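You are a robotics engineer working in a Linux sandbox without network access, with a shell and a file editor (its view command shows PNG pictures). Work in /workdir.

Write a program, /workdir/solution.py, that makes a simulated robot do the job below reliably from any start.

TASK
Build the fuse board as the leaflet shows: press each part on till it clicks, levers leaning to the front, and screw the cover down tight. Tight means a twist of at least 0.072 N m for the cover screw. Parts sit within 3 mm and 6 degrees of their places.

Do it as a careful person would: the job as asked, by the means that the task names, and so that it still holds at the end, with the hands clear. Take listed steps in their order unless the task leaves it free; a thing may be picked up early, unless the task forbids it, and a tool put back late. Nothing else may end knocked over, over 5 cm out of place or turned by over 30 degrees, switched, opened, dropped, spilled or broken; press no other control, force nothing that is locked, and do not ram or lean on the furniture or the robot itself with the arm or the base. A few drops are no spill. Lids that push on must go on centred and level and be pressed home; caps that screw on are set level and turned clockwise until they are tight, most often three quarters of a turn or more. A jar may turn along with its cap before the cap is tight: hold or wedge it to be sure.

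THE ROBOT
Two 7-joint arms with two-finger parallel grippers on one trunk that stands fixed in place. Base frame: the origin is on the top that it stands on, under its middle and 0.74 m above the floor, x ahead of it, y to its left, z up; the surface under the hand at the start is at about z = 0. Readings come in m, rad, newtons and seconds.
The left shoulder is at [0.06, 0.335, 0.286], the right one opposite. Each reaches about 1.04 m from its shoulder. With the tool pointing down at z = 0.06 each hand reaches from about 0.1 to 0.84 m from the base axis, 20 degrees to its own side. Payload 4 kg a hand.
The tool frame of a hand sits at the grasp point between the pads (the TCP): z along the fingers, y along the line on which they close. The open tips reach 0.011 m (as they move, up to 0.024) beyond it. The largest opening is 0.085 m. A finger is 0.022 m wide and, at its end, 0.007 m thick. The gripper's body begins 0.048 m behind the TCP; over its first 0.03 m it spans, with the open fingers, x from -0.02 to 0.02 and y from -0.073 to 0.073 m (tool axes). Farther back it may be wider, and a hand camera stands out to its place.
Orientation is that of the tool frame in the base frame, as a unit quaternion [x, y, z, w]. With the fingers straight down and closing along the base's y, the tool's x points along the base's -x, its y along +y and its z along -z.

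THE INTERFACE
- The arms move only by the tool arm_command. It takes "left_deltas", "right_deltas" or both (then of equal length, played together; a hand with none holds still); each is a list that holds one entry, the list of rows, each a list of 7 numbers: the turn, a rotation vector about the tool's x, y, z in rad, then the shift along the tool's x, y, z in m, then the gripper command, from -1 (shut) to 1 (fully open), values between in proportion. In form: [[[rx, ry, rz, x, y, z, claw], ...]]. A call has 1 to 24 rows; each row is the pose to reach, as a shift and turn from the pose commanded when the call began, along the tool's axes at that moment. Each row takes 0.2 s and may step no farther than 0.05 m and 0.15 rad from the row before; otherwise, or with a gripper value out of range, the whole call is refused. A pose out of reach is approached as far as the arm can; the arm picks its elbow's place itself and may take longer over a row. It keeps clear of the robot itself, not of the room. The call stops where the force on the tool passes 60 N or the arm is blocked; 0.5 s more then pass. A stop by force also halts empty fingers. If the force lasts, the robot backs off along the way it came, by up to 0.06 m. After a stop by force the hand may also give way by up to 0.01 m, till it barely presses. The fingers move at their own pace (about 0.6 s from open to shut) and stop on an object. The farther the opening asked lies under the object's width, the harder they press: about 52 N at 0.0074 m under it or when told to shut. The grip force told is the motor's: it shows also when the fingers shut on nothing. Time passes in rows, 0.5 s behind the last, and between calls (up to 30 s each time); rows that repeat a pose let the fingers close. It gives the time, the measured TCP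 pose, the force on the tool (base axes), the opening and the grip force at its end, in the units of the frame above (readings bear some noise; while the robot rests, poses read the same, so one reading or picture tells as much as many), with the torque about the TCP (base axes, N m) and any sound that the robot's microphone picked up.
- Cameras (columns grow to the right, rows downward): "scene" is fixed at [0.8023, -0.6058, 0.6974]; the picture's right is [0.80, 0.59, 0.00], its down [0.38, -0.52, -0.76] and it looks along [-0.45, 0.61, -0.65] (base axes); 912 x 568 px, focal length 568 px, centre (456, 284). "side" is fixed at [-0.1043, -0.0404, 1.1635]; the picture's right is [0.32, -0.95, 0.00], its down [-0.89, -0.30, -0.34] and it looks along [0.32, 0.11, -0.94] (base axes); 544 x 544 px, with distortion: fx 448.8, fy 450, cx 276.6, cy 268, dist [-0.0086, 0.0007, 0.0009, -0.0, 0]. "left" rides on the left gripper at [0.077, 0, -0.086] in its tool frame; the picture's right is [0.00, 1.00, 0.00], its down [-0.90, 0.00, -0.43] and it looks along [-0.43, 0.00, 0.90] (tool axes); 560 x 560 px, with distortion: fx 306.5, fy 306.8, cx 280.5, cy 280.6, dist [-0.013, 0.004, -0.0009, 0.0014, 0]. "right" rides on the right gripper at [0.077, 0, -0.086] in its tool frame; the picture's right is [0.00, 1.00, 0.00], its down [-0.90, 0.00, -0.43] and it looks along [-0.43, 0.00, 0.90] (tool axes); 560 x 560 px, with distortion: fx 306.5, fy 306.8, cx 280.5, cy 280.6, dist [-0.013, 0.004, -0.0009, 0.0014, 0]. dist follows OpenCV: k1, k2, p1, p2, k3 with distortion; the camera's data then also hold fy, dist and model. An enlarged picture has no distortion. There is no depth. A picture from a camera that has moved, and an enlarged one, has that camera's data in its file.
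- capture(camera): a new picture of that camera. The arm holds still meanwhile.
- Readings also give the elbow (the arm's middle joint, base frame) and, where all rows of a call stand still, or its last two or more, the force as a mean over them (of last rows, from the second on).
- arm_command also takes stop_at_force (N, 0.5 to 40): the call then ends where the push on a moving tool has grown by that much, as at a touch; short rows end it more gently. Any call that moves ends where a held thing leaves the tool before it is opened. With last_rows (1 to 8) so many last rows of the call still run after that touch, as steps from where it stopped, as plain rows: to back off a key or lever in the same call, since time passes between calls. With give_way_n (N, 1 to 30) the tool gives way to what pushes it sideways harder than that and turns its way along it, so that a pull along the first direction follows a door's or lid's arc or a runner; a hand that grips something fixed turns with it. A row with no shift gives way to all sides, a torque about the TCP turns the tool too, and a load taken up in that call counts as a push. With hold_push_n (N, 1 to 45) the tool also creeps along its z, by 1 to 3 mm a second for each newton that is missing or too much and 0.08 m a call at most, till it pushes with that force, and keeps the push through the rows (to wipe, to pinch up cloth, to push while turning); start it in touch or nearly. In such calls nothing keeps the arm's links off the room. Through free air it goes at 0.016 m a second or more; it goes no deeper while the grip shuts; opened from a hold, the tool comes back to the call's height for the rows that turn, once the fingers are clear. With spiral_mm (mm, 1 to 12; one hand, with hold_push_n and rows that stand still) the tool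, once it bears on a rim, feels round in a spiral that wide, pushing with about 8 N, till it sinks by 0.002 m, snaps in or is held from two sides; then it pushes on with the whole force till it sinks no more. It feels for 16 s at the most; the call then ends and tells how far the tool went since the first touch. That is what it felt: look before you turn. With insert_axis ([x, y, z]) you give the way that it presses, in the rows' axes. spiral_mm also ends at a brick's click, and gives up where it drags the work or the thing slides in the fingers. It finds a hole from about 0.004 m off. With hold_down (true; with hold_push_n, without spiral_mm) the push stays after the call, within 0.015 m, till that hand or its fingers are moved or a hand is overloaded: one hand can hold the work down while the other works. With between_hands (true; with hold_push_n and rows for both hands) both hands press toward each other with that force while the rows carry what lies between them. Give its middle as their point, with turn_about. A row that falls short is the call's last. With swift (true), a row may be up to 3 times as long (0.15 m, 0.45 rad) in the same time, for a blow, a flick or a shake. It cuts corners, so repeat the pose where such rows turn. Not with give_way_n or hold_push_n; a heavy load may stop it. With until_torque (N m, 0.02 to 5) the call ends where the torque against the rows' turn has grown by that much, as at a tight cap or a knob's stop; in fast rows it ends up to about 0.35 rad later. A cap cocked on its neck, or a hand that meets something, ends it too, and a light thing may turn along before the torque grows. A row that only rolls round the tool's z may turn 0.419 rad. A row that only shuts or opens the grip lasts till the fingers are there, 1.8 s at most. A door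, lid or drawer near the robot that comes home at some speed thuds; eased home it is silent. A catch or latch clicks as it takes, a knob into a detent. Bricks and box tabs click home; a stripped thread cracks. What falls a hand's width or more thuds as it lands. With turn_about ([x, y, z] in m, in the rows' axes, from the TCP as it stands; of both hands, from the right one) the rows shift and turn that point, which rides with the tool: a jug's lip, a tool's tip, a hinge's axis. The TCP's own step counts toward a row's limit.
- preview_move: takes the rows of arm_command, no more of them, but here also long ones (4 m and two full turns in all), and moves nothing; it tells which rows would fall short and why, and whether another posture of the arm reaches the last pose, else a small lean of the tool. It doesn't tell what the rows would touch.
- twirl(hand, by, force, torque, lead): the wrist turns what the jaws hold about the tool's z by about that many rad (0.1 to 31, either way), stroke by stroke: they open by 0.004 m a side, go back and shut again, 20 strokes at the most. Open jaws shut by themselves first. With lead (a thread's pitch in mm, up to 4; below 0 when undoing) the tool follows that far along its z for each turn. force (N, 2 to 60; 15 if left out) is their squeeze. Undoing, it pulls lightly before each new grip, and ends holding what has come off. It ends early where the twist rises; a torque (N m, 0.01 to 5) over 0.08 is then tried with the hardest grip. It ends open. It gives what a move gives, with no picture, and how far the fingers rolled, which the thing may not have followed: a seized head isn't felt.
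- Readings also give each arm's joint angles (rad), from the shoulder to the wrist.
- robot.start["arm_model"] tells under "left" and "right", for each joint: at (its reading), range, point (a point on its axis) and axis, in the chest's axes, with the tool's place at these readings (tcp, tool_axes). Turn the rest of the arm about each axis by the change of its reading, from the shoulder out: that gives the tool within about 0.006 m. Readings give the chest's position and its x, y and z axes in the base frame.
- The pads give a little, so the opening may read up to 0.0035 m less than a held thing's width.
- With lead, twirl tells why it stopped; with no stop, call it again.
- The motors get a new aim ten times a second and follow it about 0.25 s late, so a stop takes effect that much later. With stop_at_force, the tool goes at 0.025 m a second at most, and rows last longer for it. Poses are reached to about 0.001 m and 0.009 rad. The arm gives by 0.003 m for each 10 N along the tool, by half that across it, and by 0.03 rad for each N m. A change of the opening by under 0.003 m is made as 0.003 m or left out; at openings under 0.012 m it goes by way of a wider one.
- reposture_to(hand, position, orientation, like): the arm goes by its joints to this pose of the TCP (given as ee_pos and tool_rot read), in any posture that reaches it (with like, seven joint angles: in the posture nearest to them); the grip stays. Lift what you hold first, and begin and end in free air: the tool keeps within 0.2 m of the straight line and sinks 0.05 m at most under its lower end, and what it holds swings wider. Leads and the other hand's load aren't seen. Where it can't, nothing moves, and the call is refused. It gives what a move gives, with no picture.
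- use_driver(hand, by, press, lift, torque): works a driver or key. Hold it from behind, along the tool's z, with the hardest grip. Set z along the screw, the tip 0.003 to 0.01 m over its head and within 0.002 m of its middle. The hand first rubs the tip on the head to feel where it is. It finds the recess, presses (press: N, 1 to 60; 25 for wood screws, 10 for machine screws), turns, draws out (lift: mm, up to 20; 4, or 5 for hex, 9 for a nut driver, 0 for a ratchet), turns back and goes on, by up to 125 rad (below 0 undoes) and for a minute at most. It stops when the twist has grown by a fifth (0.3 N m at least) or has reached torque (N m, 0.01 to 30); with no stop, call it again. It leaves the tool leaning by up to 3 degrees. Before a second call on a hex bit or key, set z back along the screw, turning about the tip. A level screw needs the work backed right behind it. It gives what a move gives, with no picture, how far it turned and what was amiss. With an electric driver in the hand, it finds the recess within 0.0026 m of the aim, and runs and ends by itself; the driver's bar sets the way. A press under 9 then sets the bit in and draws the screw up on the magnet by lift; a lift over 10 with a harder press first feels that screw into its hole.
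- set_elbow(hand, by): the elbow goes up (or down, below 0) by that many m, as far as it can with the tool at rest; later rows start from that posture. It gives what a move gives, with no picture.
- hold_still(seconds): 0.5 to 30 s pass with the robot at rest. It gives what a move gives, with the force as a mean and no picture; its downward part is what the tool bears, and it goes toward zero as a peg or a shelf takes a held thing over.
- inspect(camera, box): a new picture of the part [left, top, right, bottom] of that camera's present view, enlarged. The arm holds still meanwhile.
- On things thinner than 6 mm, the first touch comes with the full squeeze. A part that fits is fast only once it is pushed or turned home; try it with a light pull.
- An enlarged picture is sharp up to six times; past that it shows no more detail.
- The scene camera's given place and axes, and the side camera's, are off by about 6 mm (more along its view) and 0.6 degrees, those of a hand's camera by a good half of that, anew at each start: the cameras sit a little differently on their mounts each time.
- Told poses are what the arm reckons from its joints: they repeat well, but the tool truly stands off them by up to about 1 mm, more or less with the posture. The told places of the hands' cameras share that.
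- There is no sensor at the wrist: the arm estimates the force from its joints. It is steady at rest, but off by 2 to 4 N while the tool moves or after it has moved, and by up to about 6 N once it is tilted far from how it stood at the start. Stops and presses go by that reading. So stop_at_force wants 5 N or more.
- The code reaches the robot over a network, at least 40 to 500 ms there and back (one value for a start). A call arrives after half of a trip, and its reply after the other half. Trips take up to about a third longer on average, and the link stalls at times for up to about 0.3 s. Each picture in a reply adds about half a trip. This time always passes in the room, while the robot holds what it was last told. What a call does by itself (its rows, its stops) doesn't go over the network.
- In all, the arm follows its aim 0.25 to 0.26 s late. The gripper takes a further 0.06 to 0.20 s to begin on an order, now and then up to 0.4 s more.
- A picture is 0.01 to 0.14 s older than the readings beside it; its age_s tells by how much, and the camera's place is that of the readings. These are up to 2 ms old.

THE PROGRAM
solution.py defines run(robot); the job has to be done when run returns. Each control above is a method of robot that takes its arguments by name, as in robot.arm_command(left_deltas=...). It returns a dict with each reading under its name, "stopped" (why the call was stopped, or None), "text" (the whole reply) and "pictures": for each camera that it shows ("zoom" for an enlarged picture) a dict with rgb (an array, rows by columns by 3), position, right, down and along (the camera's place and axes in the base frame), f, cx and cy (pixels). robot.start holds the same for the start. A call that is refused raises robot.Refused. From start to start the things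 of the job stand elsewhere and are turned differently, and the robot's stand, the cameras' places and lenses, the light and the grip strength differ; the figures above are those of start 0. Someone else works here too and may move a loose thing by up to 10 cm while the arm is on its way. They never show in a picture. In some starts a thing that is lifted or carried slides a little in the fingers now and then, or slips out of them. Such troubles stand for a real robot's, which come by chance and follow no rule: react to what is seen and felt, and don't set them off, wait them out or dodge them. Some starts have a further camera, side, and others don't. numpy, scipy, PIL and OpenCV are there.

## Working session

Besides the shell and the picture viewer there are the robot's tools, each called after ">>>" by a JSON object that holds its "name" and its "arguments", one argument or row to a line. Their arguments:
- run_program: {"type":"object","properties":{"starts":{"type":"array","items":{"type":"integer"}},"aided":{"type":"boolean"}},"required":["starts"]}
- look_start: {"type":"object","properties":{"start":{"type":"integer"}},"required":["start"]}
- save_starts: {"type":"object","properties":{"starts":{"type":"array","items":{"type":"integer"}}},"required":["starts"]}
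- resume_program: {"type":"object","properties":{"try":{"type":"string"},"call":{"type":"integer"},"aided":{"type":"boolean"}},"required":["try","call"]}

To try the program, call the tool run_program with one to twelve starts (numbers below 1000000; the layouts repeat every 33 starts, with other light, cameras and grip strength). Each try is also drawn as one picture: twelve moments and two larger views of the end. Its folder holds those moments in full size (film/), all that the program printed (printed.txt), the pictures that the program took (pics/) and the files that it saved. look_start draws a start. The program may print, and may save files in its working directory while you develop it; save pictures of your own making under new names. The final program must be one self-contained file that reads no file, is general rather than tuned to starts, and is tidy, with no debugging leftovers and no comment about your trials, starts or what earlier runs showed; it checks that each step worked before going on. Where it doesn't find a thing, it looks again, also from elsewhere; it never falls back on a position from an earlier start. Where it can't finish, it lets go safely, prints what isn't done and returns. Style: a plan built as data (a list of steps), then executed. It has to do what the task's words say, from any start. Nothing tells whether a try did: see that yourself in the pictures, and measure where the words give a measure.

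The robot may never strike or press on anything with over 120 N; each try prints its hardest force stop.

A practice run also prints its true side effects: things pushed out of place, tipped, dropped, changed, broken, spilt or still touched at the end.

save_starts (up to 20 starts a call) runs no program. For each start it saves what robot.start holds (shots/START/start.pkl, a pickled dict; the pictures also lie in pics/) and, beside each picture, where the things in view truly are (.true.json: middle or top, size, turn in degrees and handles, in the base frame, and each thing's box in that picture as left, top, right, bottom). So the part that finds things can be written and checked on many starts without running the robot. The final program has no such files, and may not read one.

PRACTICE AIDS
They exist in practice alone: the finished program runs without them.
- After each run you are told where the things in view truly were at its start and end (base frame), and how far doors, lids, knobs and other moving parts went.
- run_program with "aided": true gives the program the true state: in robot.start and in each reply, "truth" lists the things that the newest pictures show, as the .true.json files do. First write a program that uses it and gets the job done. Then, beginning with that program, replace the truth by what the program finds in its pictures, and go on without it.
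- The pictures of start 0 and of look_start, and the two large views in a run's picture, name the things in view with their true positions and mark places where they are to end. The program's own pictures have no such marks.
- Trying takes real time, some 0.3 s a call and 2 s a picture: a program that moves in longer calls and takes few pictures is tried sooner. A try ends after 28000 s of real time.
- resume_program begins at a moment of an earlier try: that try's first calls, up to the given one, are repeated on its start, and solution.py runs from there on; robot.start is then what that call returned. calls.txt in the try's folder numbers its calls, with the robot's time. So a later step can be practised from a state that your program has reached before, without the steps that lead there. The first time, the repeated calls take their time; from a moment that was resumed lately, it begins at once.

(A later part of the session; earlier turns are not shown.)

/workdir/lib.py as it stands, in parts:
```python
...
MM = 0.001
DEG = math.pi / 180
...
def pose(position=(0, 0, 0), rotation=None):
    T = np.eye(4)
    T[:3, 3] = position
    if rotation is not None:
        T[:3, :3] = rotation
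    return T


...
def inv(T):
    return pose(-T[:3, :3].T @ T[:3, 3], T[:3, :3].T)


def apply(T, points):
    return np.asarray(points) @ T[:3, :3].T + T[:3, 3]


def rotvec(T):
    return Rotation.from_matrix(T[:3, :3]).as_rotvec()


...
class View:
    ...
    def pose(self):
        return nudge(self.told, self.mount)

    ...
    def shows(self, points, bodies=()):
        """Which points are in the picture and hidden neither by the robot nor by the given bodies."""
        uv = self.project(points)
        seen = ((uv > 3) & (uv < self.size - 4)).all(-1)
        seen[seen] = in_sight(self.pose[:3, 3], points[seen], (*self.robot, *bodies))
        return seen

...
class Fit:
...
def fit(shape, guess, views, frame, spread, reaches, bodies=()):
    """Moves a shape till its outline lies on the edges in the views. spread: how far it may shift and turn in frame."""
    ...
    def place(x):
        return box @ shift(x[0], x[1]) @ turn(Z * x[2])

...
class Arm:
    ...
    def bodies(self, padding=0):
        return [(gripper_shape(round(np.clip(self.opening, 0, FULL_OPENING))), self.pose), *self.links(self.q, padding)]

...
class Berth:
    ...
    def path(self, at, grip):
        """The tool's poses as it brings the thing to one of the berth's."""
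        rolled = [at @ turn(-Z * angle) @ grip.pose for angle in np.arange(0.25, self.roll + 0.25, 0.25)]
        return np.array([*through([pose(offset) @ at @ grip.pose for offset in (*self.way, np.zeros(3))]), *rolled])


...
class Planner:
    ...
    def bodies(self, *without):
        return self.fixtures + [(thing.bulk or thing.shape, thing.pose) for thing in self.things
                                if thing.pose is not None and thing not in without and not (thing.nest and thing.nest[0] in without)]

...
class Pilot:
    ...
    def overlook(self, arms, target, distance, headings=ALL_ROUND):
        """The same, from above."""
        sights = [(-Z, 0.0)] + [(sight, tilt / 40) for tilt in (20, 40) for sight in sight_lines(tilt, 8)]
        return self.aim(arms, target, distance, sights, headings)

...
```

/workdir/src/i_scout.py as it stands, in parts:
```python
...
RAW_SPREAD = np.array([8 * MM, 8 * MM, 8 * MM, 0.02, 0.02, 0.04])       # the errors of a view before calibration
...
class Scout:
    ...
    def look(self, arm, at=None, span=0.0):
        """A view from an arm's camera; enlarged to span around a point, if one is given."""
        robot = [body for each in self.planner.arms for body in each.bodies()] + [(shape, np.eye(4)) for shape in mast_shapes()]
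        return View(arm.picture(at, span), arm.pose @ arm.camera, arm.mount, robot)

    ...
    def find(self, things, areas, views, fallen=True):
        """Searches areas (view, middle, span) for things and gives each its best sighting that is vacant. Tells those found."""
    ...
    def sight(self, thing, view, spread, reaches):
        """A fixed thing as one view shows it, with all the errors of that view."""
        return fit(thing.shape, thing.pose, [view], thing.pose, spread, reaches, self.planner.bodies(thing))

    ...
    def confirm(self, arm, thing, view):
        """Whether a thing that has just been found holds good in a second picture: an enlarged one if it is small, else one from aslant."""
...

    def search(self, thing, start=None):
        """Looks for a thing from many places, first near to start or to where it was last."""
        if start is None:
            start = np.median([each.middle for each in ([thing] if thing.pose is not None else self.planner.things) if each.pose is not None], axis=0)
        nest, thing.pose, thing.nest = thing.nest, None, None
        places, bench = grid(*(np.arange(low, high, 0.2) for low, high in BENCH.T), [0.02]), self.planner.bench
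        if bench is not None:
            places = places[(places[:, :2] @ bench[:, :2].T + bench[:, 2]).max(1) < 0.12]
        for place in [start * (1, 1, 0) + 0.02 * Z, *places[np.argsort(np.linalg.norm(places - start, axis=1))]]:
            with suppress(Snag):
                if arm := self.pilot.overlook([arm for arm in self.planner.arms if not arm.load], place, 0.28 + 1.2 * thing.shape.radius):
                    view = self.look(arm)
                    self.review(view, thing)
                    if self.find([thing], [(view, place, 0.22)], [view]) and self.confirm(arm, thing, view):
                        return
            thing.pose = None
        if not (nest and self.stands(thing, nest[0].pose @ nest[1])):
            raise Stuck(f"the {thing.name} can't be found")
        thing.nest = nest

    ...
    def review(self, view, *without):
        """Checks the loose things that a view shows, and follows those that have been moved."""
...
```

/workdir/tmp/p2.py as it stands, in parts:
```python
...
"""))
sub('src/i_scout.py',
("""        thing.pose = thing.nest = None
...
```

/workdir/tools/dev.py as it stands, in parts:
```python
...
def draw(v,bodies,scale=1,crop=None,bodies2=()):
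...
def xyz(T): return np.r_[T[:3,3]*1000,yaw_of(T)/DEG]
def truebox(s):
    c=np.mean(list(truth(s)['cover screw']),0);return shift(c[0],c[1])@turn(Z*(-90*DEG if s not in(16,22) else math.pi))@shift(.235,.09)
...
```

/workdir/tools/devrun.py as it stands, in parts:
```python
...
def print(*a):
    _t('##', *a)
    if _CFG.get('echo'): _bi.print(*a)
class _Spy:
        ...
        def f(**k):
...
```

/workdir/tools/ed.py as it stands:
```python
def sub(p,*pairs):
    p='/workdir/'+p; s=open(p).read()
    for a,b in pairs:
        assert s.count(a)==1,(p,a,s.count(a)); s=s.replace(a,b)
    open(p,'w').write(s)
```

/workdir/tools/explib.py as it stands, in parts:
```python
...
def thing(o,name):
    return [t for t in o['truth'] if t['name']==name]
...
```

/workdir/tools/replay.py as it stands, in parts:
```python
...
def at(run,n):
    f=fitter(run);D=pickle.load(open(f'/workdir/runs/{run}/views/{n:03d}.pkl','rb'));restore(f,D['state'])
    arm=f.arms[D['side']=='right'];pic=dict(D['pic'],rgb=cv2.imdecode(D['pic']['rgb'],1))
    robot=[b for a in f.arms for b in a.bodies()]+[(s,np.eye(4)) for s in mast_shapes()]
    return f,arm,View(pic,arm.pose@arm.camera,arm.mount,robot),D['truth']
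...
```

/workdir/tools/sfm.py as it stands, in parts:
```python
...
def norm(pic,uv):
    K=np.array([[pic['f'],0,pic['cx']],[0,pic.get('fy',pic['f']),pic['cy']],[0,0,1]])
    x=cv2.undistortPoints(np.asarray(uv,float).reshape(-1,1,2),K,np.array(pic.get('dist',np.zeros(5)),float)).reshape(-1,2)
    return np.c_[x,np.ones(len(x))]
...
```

View /workdir/tmp/o.png

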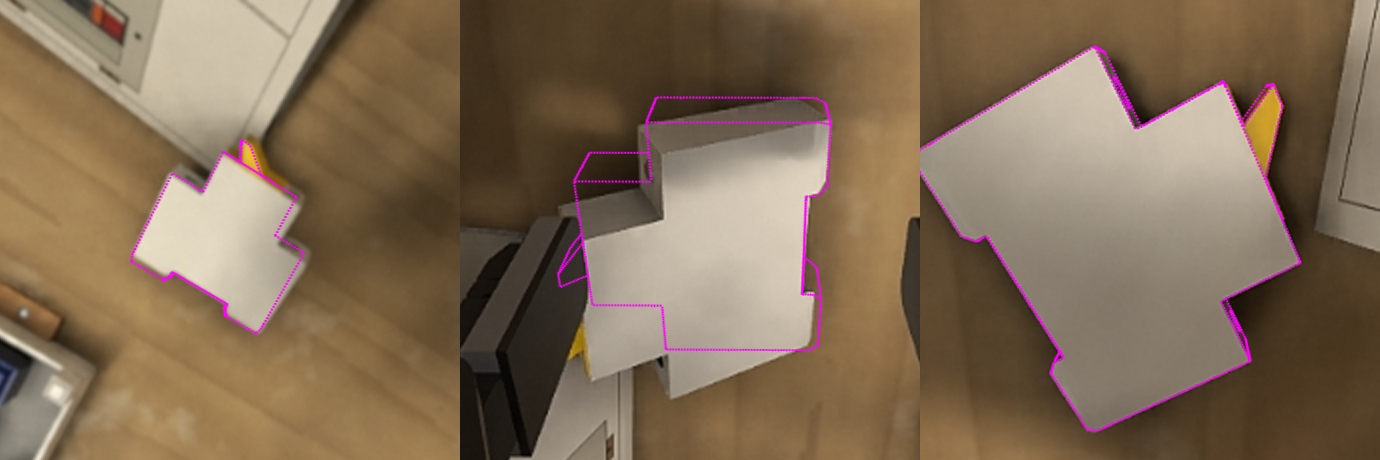

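```bash
cd /workdir && python - <<'E'
import sys; sys.path.insert(0,'tools')
from ed import sub
sub('src/i_scout.py',
('''        for place in [start * (1, 1, 0) + 0.02 * Z, *places[np.argsort(np.linalg.norm(places - start, axis=1))]]:
            with suppress(Snag):
                if arm := self.pilot.overlook([arm for arm in self.planner.arms if not arm.load], place, 0.28 + 1.2 * thing.shape.radius):
                    view = self.look(arm)
                    self.review(view, thing)
                    if self.find([thing], [(view, place, 0.22)], [view]) and self.confirm(arm, thing, view):
                        return
            thing.pose = None
        if not (nest''','''        if any(self.spy(thing, place) for place in [start * (1, 1, 0) + 0.02 * Z, *places[np.argsort(np.linalg.norm(places - start, axis=1))]]):
            return
        if not (nest'''),
('''    def search(self, thing, start=None):''','''    def spy(self, thing, place):
        """Whether a lost thing is found around a place. The hands keep high enough to pass over it."""
        planner, floor = self.planner, self.planner.floor
        planner.floor, found = max(floor, 0.09), False
        with suppress(Snag):
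            if arm := self.pilot.overlook([arm for arm in planner.arms if not arm.load], place, 0.28 + 1.2 * thing.shape.radius):
                self.review(view := self.look(arm), thing)
                found = self.find([thing], [(view, place, 0.22)], [view]) and self.confirm(arm, thing, view)
        planner.floor, thing.pose = floor, thing.pose if found else None
        return found

    def search(self, thing, start=None):'''))
E
cat > tmp/d11.py <<'E'
import sys; sys.path.insert(0,'/workdir/tools')
from replay import *
run='046_start11'
V=[at(run,n)[1:3] for n in range(9)]; f=at(run,8)[0]; S=f.scout
print(xyz(f.box.pose), xyz(truebox(11)))
ims=[]
for a,v in V:
    if v.shows(apply(f.box.pose,f.box.shape.vertices)).mean()<0.6: continue
    s=S.sight(f.box,v,RAW_SPREAD,(10*MM,6*MM,3*MM,2*MM)); r=fit(f.box.shape,truebox(11),[v],truebox(11),RAW_SPREAD,(10*MM,6*MM,3*MM,2*MM),f.planner.bodies(f.box))
    print(a.side,'%.2f'%s.support,s.pose[:3,3]*1000,rotvec(s.pose@inv(truebox(11)))/DEG,'| from truth %.2f'%r.support,r.pose[:3,3]*1000)
    ims.append(draw(v,[(f.box.shape,s.pose)],1))
cv2.imwrite('tmp/o.png',np.vstack([np.hstack(ims[1:4]),np.hstack(ims[-3:])]))
E
python tmp/d11.py
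```

```text
[315.81 177.92   0.   -89.91] [315. 185.   0. -90.]
right 0.57 [315.86 175.19  -6.12] [-0.12  0.86  0.17] | from truth 0.69 [317.24 191.71  -1.98]
left 0.60 [315.32 177.    -0.61] [-0.99  0.86  0.1 ] | from truth 0.60 [315.33 179.18  -2.73]
left 0.63 [312.01 176.92  -1.14] [-0.99 -0.44  0.53] | from truth 0.64 [311.52 179.29  -1.88]
left 0.55 [311.92 172.96   1.41] [-0.4   0.17  0.11] | from truth 0.73 [311.88 190.98   1.41]
left 0.73 [320.17 180.76   1.1 ] [0.35 0.05 0.12] | from truth 0.73 [320.17 180.77   1.1 ]
left 0.72 [311.67 179.92   1.16] [-0.1  -0.39  0.24] | from truth 0.72 [311.67 179.92   1.16]
right 0.46 [318.76 182.    -2.25] [-0.25 -0.38  0.13] | from truth 0.80 [318.69 187.72  -2.16]
right 0.81 [312.97 182.14  -1.42] [0.21 0.54 0.22] | from truth 0.81 [312.97 182.14  -1.42]
right 0.46 [312.19 178.29  -1.47] [ 0.71 -0.01 -0.02] | from truth 0.81 [312.17 187.61  -1.5 ]
```

```bash
cd /workdir && ls && wc -l src/*.py
```

```text
lib.py
pics
runs
shots
solution.py
src
start0
tmp
tools
trace.txt
   208 src/a_geometry.py
   118 src/b_chain.py
   108 src/c_shapes.py
    43 src/c_shapes_robot.py
   154 src/d_vision.py
   163 src/d_vision_search.py
   118 src/e_things.py
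   154 src/f_arm.py
   338 src/g_planner.py
    90 src/h_pilot.py
   248 src/i_scout.py
   215 src/j_hands.py
   271 src/k_fitter.py
    58 src/z_plan.py
  2286 total
```

```bash
cd /workdir && cat src/i_scout.py
```

```text
# ---------------------------------------------------------------- looking

BOARD_TOP = 465                     # mm: how high the board at the back of the bench may be
WIDE_VIEWS = [                      # arm, camera's place, what it looks at, heading in degrees
    (1, (0.35, -0.11, 0.572), (0.28, -0.1, 0), 15), (1, (0.47, -0.22, 0.59), (0.5, -0.22, 0), 10),
    (1, (0.37, -0.41, 0.572), (0.3, -0.38, 0), -15), (0, (0.36, 0.52, 0.572), (0.28, 0.53, 0), 25),
    (0, (0.46, 0.42, 0.59), (0.48, 0.42, 0), 10), (0, (0.35, 0.16, 0.572), (0.28, 0.15, 0), -20),
    (0, (0.55, 0.08, 0.6), (0.78, 0, 0), -20)]
FOUND = 0.33                        # the grade from which a sighting counts
TRUST = 0.08                        # by how much a new idea of a thing's pose has to beat the old one, or an odd way up a usual one
RAW_SPREAD = np.array([8 * MM, 8 * MM, 8 * MM, 0.02, 0.02, 0.04])       # the errors of a view before calibration
VIEW_SPREAD = np.array([1.5 * MM, 1.5 * MM, MM, 0.004, 0.004, 0.006])   # and after it
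GRIP_SPREAD = np.array([3 * MM, 0.8 * MM, 3 * MM, 0.012, 0.1, 0.012])
PLACE_SPREAD = np.array([2 * MM, 1.5 * MM, 2 * MM, 0.015, 0.03, 0.015])


class Scout:
    """Keeps the poses of the things up to date from the hands' pictures."""

    def __init__(self, planner, pilot):
        self.planner, self.pilot, self.box = planner, pilot, planner.box

    def look(self, arm, at=None, span=0.0):
        """A view from an arm's camera; enlarged to span around a point, if one is given."""
        robot = [body for each in self.planner.arms for body in each.bodies()] + [(shape, np.eye(4)) for shape in mast_shapes()]
        return View(arm.picture(at, span), arm.pose @ arm.camera, arm.mount, robot)

    def vacant(self, thing, at, *without):
        """Whether a thing at a pose would be clear of all else that is known."""
        others = [(shape.envelope, T) for shape, T in self.planner.bodies(thing, *without)]
        return thing.shape.clearance(at[None], others, SNUG)[0] > -3.5 * MM

    def note(self, thing, seen):
        thing.pose, thing.seen = seen.pose, seen
        for other in self.planner.things:
            if other.nest and other.nest[0] is thing:
                other.pose = seen.pose @ other.nest[1]

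    def find(self, things, areas, views, fallen=True):
        """Searches areas (view, middle, span) for things and gives each its best sighting that is vacant. Tells those found."""
        sightings, bodies = [], self.planner.bodies(*things)
        for view, middle, span in areas:
            plans = cache(partial(Plan, view, middle=middle, span=span, bodies=bodies))
            for thing in things:
                for way_up, template in enumerate(thing.templates[:None if fallen else len(thing.rests)]):
                    known = [(thing.pose, TRUST)] if thing.pose is not None and thing.template_at(thing.pose) is template else []
                    for guess, trust in known + [(guess, 0) for guess in plans(template.cell).search(template, 8 if thing.small else 3)]:
                        if self.vacant(thing, guess, *things) and not any(
                                other is thing and np.all(np.less(gap(guess, seen.pose), (2 * template.cell, 0.12))) for _, seen, other in sightings):
                            familiar = thing.pose is not None and np.linalg.norm(apply(guess, thing.shape.middle) - thing.middle) < 0.012
                            seen = examine(template, guess, views, bodies, 2 * template.cell, familiar)
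                            sightings.append((seen.grade + trust - TRUST * (way_up >= len(thing.rests)), seen, thing))
        missing = list(things)
        for _, seen, thing in sorted(sightings, key=lambda entry: -entry[0]):
            if thing in missing and seen.grade > FOUND and self.vacant(thing, seen.pose, *missing):
                self.note(thing, seen)
                missing.remove(thing)
        return [thing for thing in things if thing not in missing]

    def refine(self, thing, views):
        """Fits a thing that has been found more closely, and checks which way round it is."""
        bodies = self.planner.bodies(thing)
        seen = examine(thing.seen.template, thing.pose, views, bodies)
        if template := thing.template_at(turned := thing.reversed(seen.pose)):
            if (other := examine(template, turned, views, bodies)).grade > seen.grade + TRUST:
                seen = other
        if seen.grade > FOUND:
            self.note(thing, seen)
        return seen

    def sight(self, thing, view, spread, reaches):
        """A fixed thing as one view shows it, with all the errors of that view."""
        return fit(thing.shape, thing.pose, [view], thing.pose, spread, reaches, self.planner.bodies(thing))

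    def calibrate(self, views):
        """Finds how the cameras truly sit on the hands, from (arm, view) of the box."""
        for reaches in ((10 * MM, 6 * MM, 3 * MM, 2 * MM), (3 * MM, 2 * MM, MM)):
            fits = [(arm, view, self.sight(self.box, view, RAW_SPREAD, reaches)) for arm, view in views
                    if view.shows(apply(self.box.pose, self.box.shape.vertices)).mean() > 0.6]
            sightings = [(arm.side, view.told, inv(view.pose) @ seen.pose, seen.doubt) for arm, view, seen in fits if seen.support > 0.45]
            self.box.pose = calibrate(self.box.pose, sightings, {arm.side: arm.mount for arm in self.planner.arms})

    def fence(self, floor, *solids):
        """Keeps the hands above a floor, and away from the mast and from solids in the frame of the box."""
        self.planner.floor = floor
        self.planner.fixtures = [(shape, np.eye(4)) for shape in mast_shapes()] + [(Shape([solid]), self.box.pose) for solid in solids]

    def sweep(self):
        """Looks over the bench from high up, and finds the box. Gives (arm, view, what it looks at) for each picture."""
        arms, shots, boxes = self.planner.arms, [], []
        for arm in arms:
            arm.claw = FULL_OPENING
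            arm.rise(max(BOARD_TOP * MM + 0.035 - arm.pose[2, 3], 0))
        self.fence(BOARD_TOP * MM - 0.01)
        for index, eye, target, heading in WIDE_VIEWS:
            if self.pilot.travel(arms[index], eye_pose(eye, target, heading * DEG)):
                shots.append((arms[index], view := self.look(arms[index]), np.array(target)))
                if self.find([self.box], [(view, np.array(target), 0.32)], [view]):
                    boxes.append(self.box.seen)
        if not boxes:
            raise Snag("the box isn't found")
        self.note(self.box, max(boxes, key=lambda seen: seen.grade * seen.shown))
        return shots

    def circle(self):
        """Looks at the box closely with each hand, from several sides. Gives (arm, view) for each picture."""
        shots = []
        for arm, angle in itertools.product(self.planner.arms, (-85, 85, 0)):
            bearing = math.atan2(*(self.box.middle - arm.chain.shoulder)[1::-1])
            if self.pilot.overlook([arm], self.box.middle, 0.25, bearing + (angle + np.array([0, -15, 15])) * DEG):
                shots.append((arm, self.look(arm)))
        return shots

    def survey(self):
        """Calibrates the cameras on the box, finds all things, and fences off the board behind them and the wall at their side."""
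        planner, shots = self.planner, self.sweep()
        self.fence(0.11, board := block("", both(1500), (420, 620), (0, BOARD_TOP)), block("", both(350), (190, 420), (0, 280)))
        self.calibrate(close := [shot[:2] for shot in shots] + self.circle())
        behind = apply(self.box.pose, (0, 0.32, 0.1))
        if arm := self.pilot.overlook(planner.arms, behind, 0.52):
            shots.append((arm, self.look(arm), behind))
        self.fence(0.3, board)
        views, areas = [view for _, view, *_ in close + shots[-1:]], [(view, target, 0.32) for _, view, target in shots]
        leaflet, *others = sorted((thing for thing in planner.things if thing is not self.box and thing.rests), key=lambda thing: -thing.shape.radius)
        if not self.find([leaflet], [(view, behind, 0.18) for view, *_ in areas[-4:]], views):
            self.search(leaflet, behind)
        for group in (others[:1], others[1:]):
            self.find(group, areas, views, fallen=False)
        points = np.vstack([apply(thing.pose, (thing.bulk or thing.shape).vertices) for thing in planner.things if thing.pose is not None])
        planner.bench = ConvexHull([*points[:, :2], (0, 0)]).equations
        left = apply(inv(self.box.pose), points)[:, 0].min() / MM - 150
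        self.fence(0.0, board, block("", (left - 300, left), both(1500), (0, 1500)))
        for thing in others:
            if thing.pose is None:
                self.search(thing)
            else:
                self.refine(thing, views)

    def confirm(self, arm, thing, view):
        """Whether a thing that has just been found holds good in a second picture: an enlarged one if it is small, else one from aslant."""
        middle, radius, views = thing.middle, thing.shape.radius, [view]
        if thing.small:
            views = [self.look(arm, middle, 0.04)]
        elif self.pilot.aim([arm], middle, 0.2 + 1.2 * radius, [(sight, abs(sight @ thing.pose[:3, 1])) for sight in sight_lines(35, 8)]):
            views.append(self.look(arm))
        thing.pose = None
        return bool(self.find([thing], [(each, middle, radius + 0.012) for each in views], views)) and thing.seen.grade > 1.3 * FOUND

    def spy(self, thing, place):
        """Whether a lost thing is found around a place. The hands keep high enough to pass over it."""
        planner, floor = self.planner, self.planner.floor
        planner.floor, found = max(floor, 0.09), False
        with suppress(Snag):
            if arm := self.pilot.overlook([arm for arm in planner.arms if not arm.load], place, 0.28 + 1.2 * thing.shape.radius):
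                self.review(view := self.look(arm), thing)
                found = self.find([thing], [(view, place, 0.22)], [view]) and self.confirm(arm, thing, view)
        planner.floor, thing.pose = floor, thing.pose if found else None
        return found

    def search(self, thing, start=None):
        """Looks for a thing from many places, first near to start or to where it was last."""
        if start is None:
            start = np.median([each.middle for each in ([thing] if thing.pose is not None else self.planner.things) if each.pose is not None], axis=0)
        nest, thing.pose, thing.nest = thing.nest, None, None
        places, bench = grid(*(np.arange(low, high, 0.2) for low, high in BENCH.T), [0.02]), self.planner.bench
        if bench is not None:
            places = places[(places[:, :2] @ bench[:, :2].T + bench[:, 2]).max(1) < 0.12]
        if any(self.spy(thing, place) for place in [start * (1, 1, 0) + 0.02 * Z, *places[np.argsort(np.linalg.norm(places - start, axis=1))]]):
            return
        if not (nest and self.stands(thing, nest[0].pose @ nest[1])):
            raise Stuck(f"the {thing.name} can't be found")
        thing.nest = nest

    def stands(self, thing, at, arm=None):
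        """Whether a small thing is seen to stand at a pose: by an arm from where that is, or else from other sides."""
        idle = [each for each in self.planner.arms if not each.load]
        others = (self.pilot.overlook(idle, apply(at, thing.shape.middle), 0.22, headings) for headings in ALL_ROUND.reshape(3, -1))
        thing.pose = at
        for error, support in (self.centre(arm, thing.shape, at) for arm in itertools.chain([arm], others) if arm):
            if support > 0.45 and np.linalg.norm(error[:3, 3]) < 4 * MM:
                return True
        thing.pose = None
        return False

    def review(self, view, *without):
        """Checks the loose things that a view shows, and follows those that have been moved."""
        for thing in self.planner.things:
            if thing.loose and thing.pose is not None and thing.seen and thing not in without and view.shows(thing.middle[None])[0]:
                here = examine(thing.seen.template, thing.pose, [view], self.planner.bodies(thing))
                if here.shown > 0.7 and here.grade < 0.7 * FOUND:
                    before = thing.seen
                    if self.find([thing], [(view, thing.middle, 0.13)], [view]) and thing.seen.grade < 1.5 * FOUND:
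                        self.note(thing, before)

    def respot(self, arm, thing):
        """Looks anew at a thing on the bench, or at one that stands on another. Tells whether it is in the picture."""
        view = self.look(arm)
        self.review(view, thing)
        if thing.seen:
            found = bool(self.find([thing], [(view, thing.middle, 0.12)], [view]))
            return found and (self.confirm(arm, thing, view) if thing.small else self.refine(thing, [view]).shown > 0.4)
        if thing.nest:
            self.refine(thing.nest[0], [view])
            view = self.look(arm, thing.middle, 0.04)
        seen = self.sight(thing, view, VIEW_SPREAD * (1, 1, 0, 0, 0, 0), (2 * MM, MM, MM / 2))
        thing.pose = seen.pose
        return seen.support > 0.35

    def centre(self, arm, shape, at):
        """Finds a small round thing at a known height. Gives its shift from a pose, and how well the view bears that out."""
        view = self.look(arm, apply(at, shape.middle), 0.03)
        seen = best_fit(shape, at, [view], pose(at[:3, 3]), np.array([1.5, 1.5, 0, 0, 0, 0]) * MM, steps(x=(-2, 0, 2), y=(-2, 0, 2)), ())
        return seen.pose @ inv(at), seen.support

    def sense_load(self, arm, view):
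        """Finds how a held thing sits between the pads. Tells how well the view bears that out."""
        thing = arm.load
        settle = partial(best_fit, thing.shape, thing.pose, [view], arm.pads, GRIP_SPREAD, bodies=self.planner.bodies(thing))
        seen = settle(steps(x=(-5, 0, 5), z=(-5, 0, 5)))
        if seen.support < 0.58:
            slid = settle(steps(x=np.arange(-14, 15, 7), z=np.arange(-14, 15, 7), pitch=np.arange(-24, 25, 12)))
            seen = slid if slid.support > seen.support + 0.1 else seen
        turned = fit(thing.shape, thing.reversed(seen.pose), [view], arm.pads, GRIP_SPREAD / 3, (1.5 * MM, MM), self.planner.bodies(thing))
        if seen.support + 0.06 < turned.support > 0.66:
            seen = turned
        arm.hold(thing, replace(arm.grip, pose=inv(seen.pose) @ arm.pose))
        return seen.support

    def anchor(self, view, thing):
        """Shifts a view so that a fixed thing shows where it is known to be. Gives the shift; None if too little of it shows."""
        seen = self.sight(thing, view, VIEW_SPREAD, (4 * MM, 2 * MM, MM, MM / 2))
        if seen.support < 0.4 or np.linalg.det(seen.doubt) > np.prod(VIEW_SPREAD ** 2) / 500:
            return None
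        view.told = (error := thing.pose @ inv(seen.pose)) @ view.told
        return error

    def gauge(self, thing, views, anchor, holder=None):
        """Fits a thing, held or in place, as views show it against a fixed one. The first view is the holder's, if there is one."""
        errors = [self.anchor(view, anchor) for view in views]
        own = errors[0] if holder and errors[0] is not None else np.eye(4)
        frame = own @ holder.pads if holder else thing.pose @ pose(thing.shape.middle)
        seen = best_fit(thing.shape, own @ thing.pose, [view for view, error in zip(views, errors) if error is not None], frame,
                        PLACE_SPREAD, [*steps(x=(0, -3, 3)), *steps(z=(-3, 3))], self.planner.bodies(thing))
        if own is errors[0]:
            holder.hold(thing, replace(holder.grip, pose=inv(seen.pose) @ own @ holder.pose))
        return seen
```

```bash
cd /workdir && cat src/d_vision.py tmp/d11.py tools/replay.py
```

```text
# ---------------------------------------------------------------- pictures, and fitting shapes to them

EDGE_SLOPE = 0.04
SIZE_SPREAD = 0.4 * MM              # by how much a thing may be larger or smaller than its shape
MOUNT_SPREAD = np.array([2.5 * MM, 2.5 * MM, 4 * MM, 0.005, 0.005, 0.005])
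ARM_SPREAD = np.array([0.4 * MM, 0.4 * MM, 0.4 * MM, 0.003, 0.003, 0.002])


def in_sight(eye, points, bodies):
    """Which points none of the bodies hides from eye."""
    seen = np.ones(len(points), bool)
    for shape, T in bodies:
        if seen.any():
            local = apply(inv(T), np.vstack([eye, points[seen]]))
            seen[seen] = (1 - shape.cast(local[0], local[1:])[0]) * np.linalg.norm(local[1:] - local[0], axis=1) < 1.5 * MM
    return seen


class View:
    """A picture from a hand's camera. The camera's mount is shared, so that a better one corrects old views too."""

    def __init__(self, picture, told, mount, robot=()):
        self.picture, self.told, self.mount, self.robot = picture, told, mount, robot
        self.focal = np.array([picture["f"], picture.get("fy", picture["f"])])
        self.centre = np.array([picture["cx"], picture["cy"]]) - 0.5
        self.size = np.array(picture["rgb"].shape[1::-1])

    @cached_property
    def shade(self):
        return np.log(cv2.GaussianBlur(self.picture["rgb"].astype(np.float32), (0, 0), 0.7) + 12)

    @property
    def pose(self):
        return nudge(self.told, self.mount)

    @cached_property
    def tints(self):
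        return tints(self)

    def project(self, points):
        local = apply(inv(self.pose), points)
        flat = np.clip(local[..., :2] / np.maximum(local[..., 2:], 1e-3), -1.6, 1.6)
        k1, k2, p1, p2, _ = self.picture.get("dist", np.zeros(5))
        square = (flat ** 2).sum(-1, keepdims=True)
        flat = flat * (1 + k1 * square + k2 * square ** 2 + 2 * (flat @ (p2, p1))[..., None]) + square * (p2, p1)
        return self.centre + self.focal * flat

    def grain(self, point):
        """The width of a pixel at a point."""
        return np.linalg.norm(point - self.told[:3, 3]) / self.focal[0]

    def shows(self, points, bodies=()):
        """Which points are in the picture and hidden neither by the robot nor by the given bodies."""
        uv = self.project(points)
        seen = ((uv > 3) & (uv < self.size - 4)).all(-1)
        seen[seen] = in_sight(self.pose[:3, 3], points[seen], (*self.robot, *bodies))
        return seen

    @staticmethod
    def read(image, uv):
        uv = uv.astype(np.float32)
        return cv2.remap(image, uv[..., 0], uv[..., 1], cv2.INTER_LINEAR, borderMode=cv2.BORDER_REPLICATE)

    def edges(self, shape, T, reach, bodies):
        """For points on the shape's outline: how a motion moves them across it, and the edges that lie within reach."""
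        grain = self.grain(apply(T, shape.middle))
        points, along, weight = shape.outline(apply(inv(T), self.pose[:3, 3]), max(5 * grain, shape.radius / 40))
        points, along = apply(T, points), along @ T[:3, :3].T
        seen = self.shows(points, bodies)
        if seen.sum() < 8:
            return None
        points, along = points[seen], along[seen]
        uv = self.project(points)
        motion = (self.project(points[:, None] + 1e-4 * np.eye(3)) - uv[:, None]) / 1e-4
        tangent = unit(np.einsum("ij,ijk->ik", along, motion))
        normal = tangent[:, ::-1] * (-1, 1)
        ticks = np.arange(-(far := math.ceil(max(reach / grain, 1.5) + 1)), far + 0.1, 0.5)
        across = uv[:, None] + ticks[:, None] * normal[:, None]
        profile = sum(self.read(self.shade, across + k * tangent[:, None]) for k in (-1.5, 0, 1.5)) / 3
        slope = np.linalg.norm(profile[:, 2:] - profile[:, :-2], axis=2)
        before, here, after = slope[:, :-2], slope[:, 1:-1], slope[:, 2:]
        peak = (here > before) & (here >= after)
        places = ticks[2:-2] + np.where(peak, 0.25 * (before - after) / np.minimum(before - 2 * here + after, -1e-9), 0)
        strengths = peak * here ** 2 / (here ** 2 + EDGE_SLOPE ** 2)
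        return points, np.einsum("ijk,ik->ij", motion, normal), places, strengths, weight[seen], np.full(len(uv), grain)


@dataclass
class Fit:
    pose: np.ndarray
    support: float = 0.0            # the share of the outline that has an edge under it
    doubt: np.ndarray = None        # the covariance of the shift and turn in the frame of the fit


def fit(shape, guess, views, frame, spread, reaches, bodies=()):
    """Moves a shape till its outline lies on the edges in the views. spread: how far it may shift and turn in frame."""
    move, result = np.zeros(6), Fit(guess, 0.0, np.diag(np.square(spread)))
    for reach in reaches:
        found = [e for view in views if (e := view.edges(shape, result.pose, reach, bodies))]
        if not found:
            return Fit(result.pose, 0.0, result.doubt)
        width = max(e[2].shape[1] for e in found)
        points, across, weight, grain = (np.concatenate([e[i] for e in found]) for i in (0, 1, 4, 5))
        places, strengths = (np.vstack([np.pad(e[i], ((0, 0), (0, width - e[i].shape[1]))) for e in found]) for i in (2, 3))
        swell = (across * (points - apply(result.pose, shape.middle))).sum(1) * SIZE_SPREAD / shape.radius
        moved = nudge(frame, move * spread)
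        across = across @ moved[:3, :3]
        J = np.column_stack([np.hstack([across, np.cross(apply(inv(moved), points), across)]) * spread, swell])
        step = np.zeros(7)
        for share in (0.6, 0.5, 0.4, 0.3, 0.25, 0.2, 0.15, 0.1, 0.1):
            blur = np.maximum(share * reach / grain, 0.7)
            misses = places - (J @ step)[:, None]
            pulls = strengths * np.exp(-0.5 * (misses / blur[:, None]) ** 2)
            scale = 0.25 * weight / (pulls.sum(1) + 0.15) / blur ** 2
            stiffness = J.T @ (J * (scale * pulls.sum(1))[:, None]) + np.eye(7)
            step += np.linalg.solve(stiffness, J.T @ (scale * (pulls * misses).sum(1)) - np.append(move, 0) - step)
        move += step[:6]
        tolerance = np.maximum(0.8, 0.3 * MM / grain)[:, None]
        result = Fit(nudge(frame, move * spread) @ inv(frame) @ guess,
                     np.average((strengths * np.exp(-0.5 * (misses / tolerance) ** 2)).max(1), weights=weight),
                     np.linalg.inv(stiffness)[:6, :6] * np.outer(spread, spread))
    return result


def best_fit(shape, guess, views, frame, spread, starts, bodies):
    """The best of several fits, each of which starts a step (shift and turn in frame) away from the guess."""
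    fits = [fit(shape, nudge(frame, step) @ inv(frame) @ guess, views, nudge(frame, step), spread, (3 * MM, 1.5 * MM, MM), bodies) for step in starts]
    return max(fits, key=lambda seen: seen.support - np.dot(gap(guess @ pose(shape.middle), seen.pose @ pose(shape.middle)), (4, 0.1)))


def steps(x=(0,), y=(0,), z=(0,), pitch=(0,)):
    """All combinations of shifts in mm and of turns about y in degrees."""
    return grid(x, y, z, [0], pitch, [0]) * np.repeat([MM, DEG], 3)


def calibrate(box, sightings, mounts):
    """The place of the box and the cameras' mounts that agree best with all its sightings; mounts are changed in place."""
    def place(x):
        return box @ shift(x[0], x[1]) @ turn(Z * x[2])

    def misses(x):
        guessed = dict(zip(mounts, x[3:].reshape(-1, 6)))
        rows = [(x[3:].reshape(-1, 6) / MOUNT_SPREAD).ravel()]
        for side, told, seen, doubt in sightings:
            error = inv(place(x)) @ nudge(told, guessed[side]) @ seen
            rows.append(np.linalg.solve(np.linalg.cholesky(doubt + np.diag(ARM_SPREAD ** 2)), [*error[:3, 3], *rotvec(error)]))
        return np.concatenate(rows)

    x = least_squares(misses, np.concatenate([np.zeros(3), *mounts.values()]), loss="soft_l1", f_scale=2, x_scale=1e-3).x
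    for mount, better in zip(mounts.values(), x[3:].reshape(-1, 6)):
        mount[:] = better
    return place(x)
import sys; sys.path.insert(0,'/workdir/tools')
from replay import *
run='046_start11'
V=[at(run,n)[1:3] for n in range(9)]; f=at(run,8)[0]; S=f.scout
print(xyz(f.box.pose), xyz(truebox(11)))
ims=[]
for a,v in V:
    if v.shows(apply(f.box.pose,f.box.shape.vertices)).mean()<0.6: continue
    s=S.sight(f.box,v,RAW_SPREAD,(10*MM,6*MM,3*MM,2*MM)); r=fit(f.box.shape,truebox(11),[v],truebox(11),RAW_SPREAD,(10*MM,6*MM,3*MM,2*MM),f.planner.bodies(f.box))
    print(a.side,'%.2f'%s.support,s.pose[:3,3]*1000,rotvec(s.pose@inv(truebox(11)))/DEG,'| from truth %.2f'%r.support,r.pose[:3,3]*1000)
    ims.append(draw(v,[(f.box.shape,s.pose)],1))
cv2.imwrite('tmp/o.png',np.vstack([np.hstack(ims[1:4]),np.hstack(ims[-3:])]))
from dev import *
TN={'green bar':'green terminal bar','blue bar':'blue terminal bar','isolator':'main isolator','blank':'blank module','cover':'fuse board cover','screwdriver':'green screwdriver'}
_F={}
def restore(f,S):
    for t in f.planner.things:
        t.pose,t.loose,s,*m=S['things'].get(t.name,(None,t.loose,None))
        if m: t.nest=(f.things['screw holder'],shift(-.022 if 'left' in t.name else .022,0,.006)) if m[0] else None
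        t.seen=s and Sighting(s[0],t.pose,t.templates[s[1]],s[2])
    for a,(m,load,grip,claw,P,q,op) in zip(f.arms,S['arms']):
        a.mount[:]=m;a.claw=claw;a.load=load and f.things[load];a.grip=grip and Grip(**grip);a.pose=P;a.q=q;a.opening=op
    f.planner.bench=S['bench'];f.planner.fixtures[2:]=[(Shape([('',v)]),T) for v,T in S['fix']]
def fitter(run):
    if run not in _F:
        st=pickle.load(open(f'/workdir/runs/{run}/start.pkl','rb'))
        _F[run]=Fitter(type('R',(),dict(start=st)),make_things())
    return _F[run]
def state(run,k):
    f=fitter(run);restore(f,pickle.load(open(f'/workdir/runs/{run}/state{k}.pkl','rb')));return f
def at(run,n):
    f=fitter(run);D=pickle.load(open(f'/workdir/runs/{run}/views/{n:03d}.pkl','rb'));restore(f,D['state'])
    arm=f.arms[D['side']=='right'];pic=dict(D['pic'],rgb=cv2.imdecode(D['pic']['rgb'],1))
    robot=[b for a in f.arms for b in a.bodies()]+[(s,np.eye(4)) for s in mast_shapes()]
    return f,arm,View(pic,arm.pose@arm.camera,arm.mount,robot),D['truth']
def nviews(run): return len(glob.glob(f'/workdir/runs/{run}/views/*.pkl'))
def tru(T,name): 
    t=T.get(TN.get(name,name));return t and np.array(t['centre'])
def runs(p): return sorted((d.split('/')[-1] for d in glob.glob(f'/workdir/runs/{p}*')),key=lambda d:(d.split('_')[0],int(d.split('start')[1])))
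```

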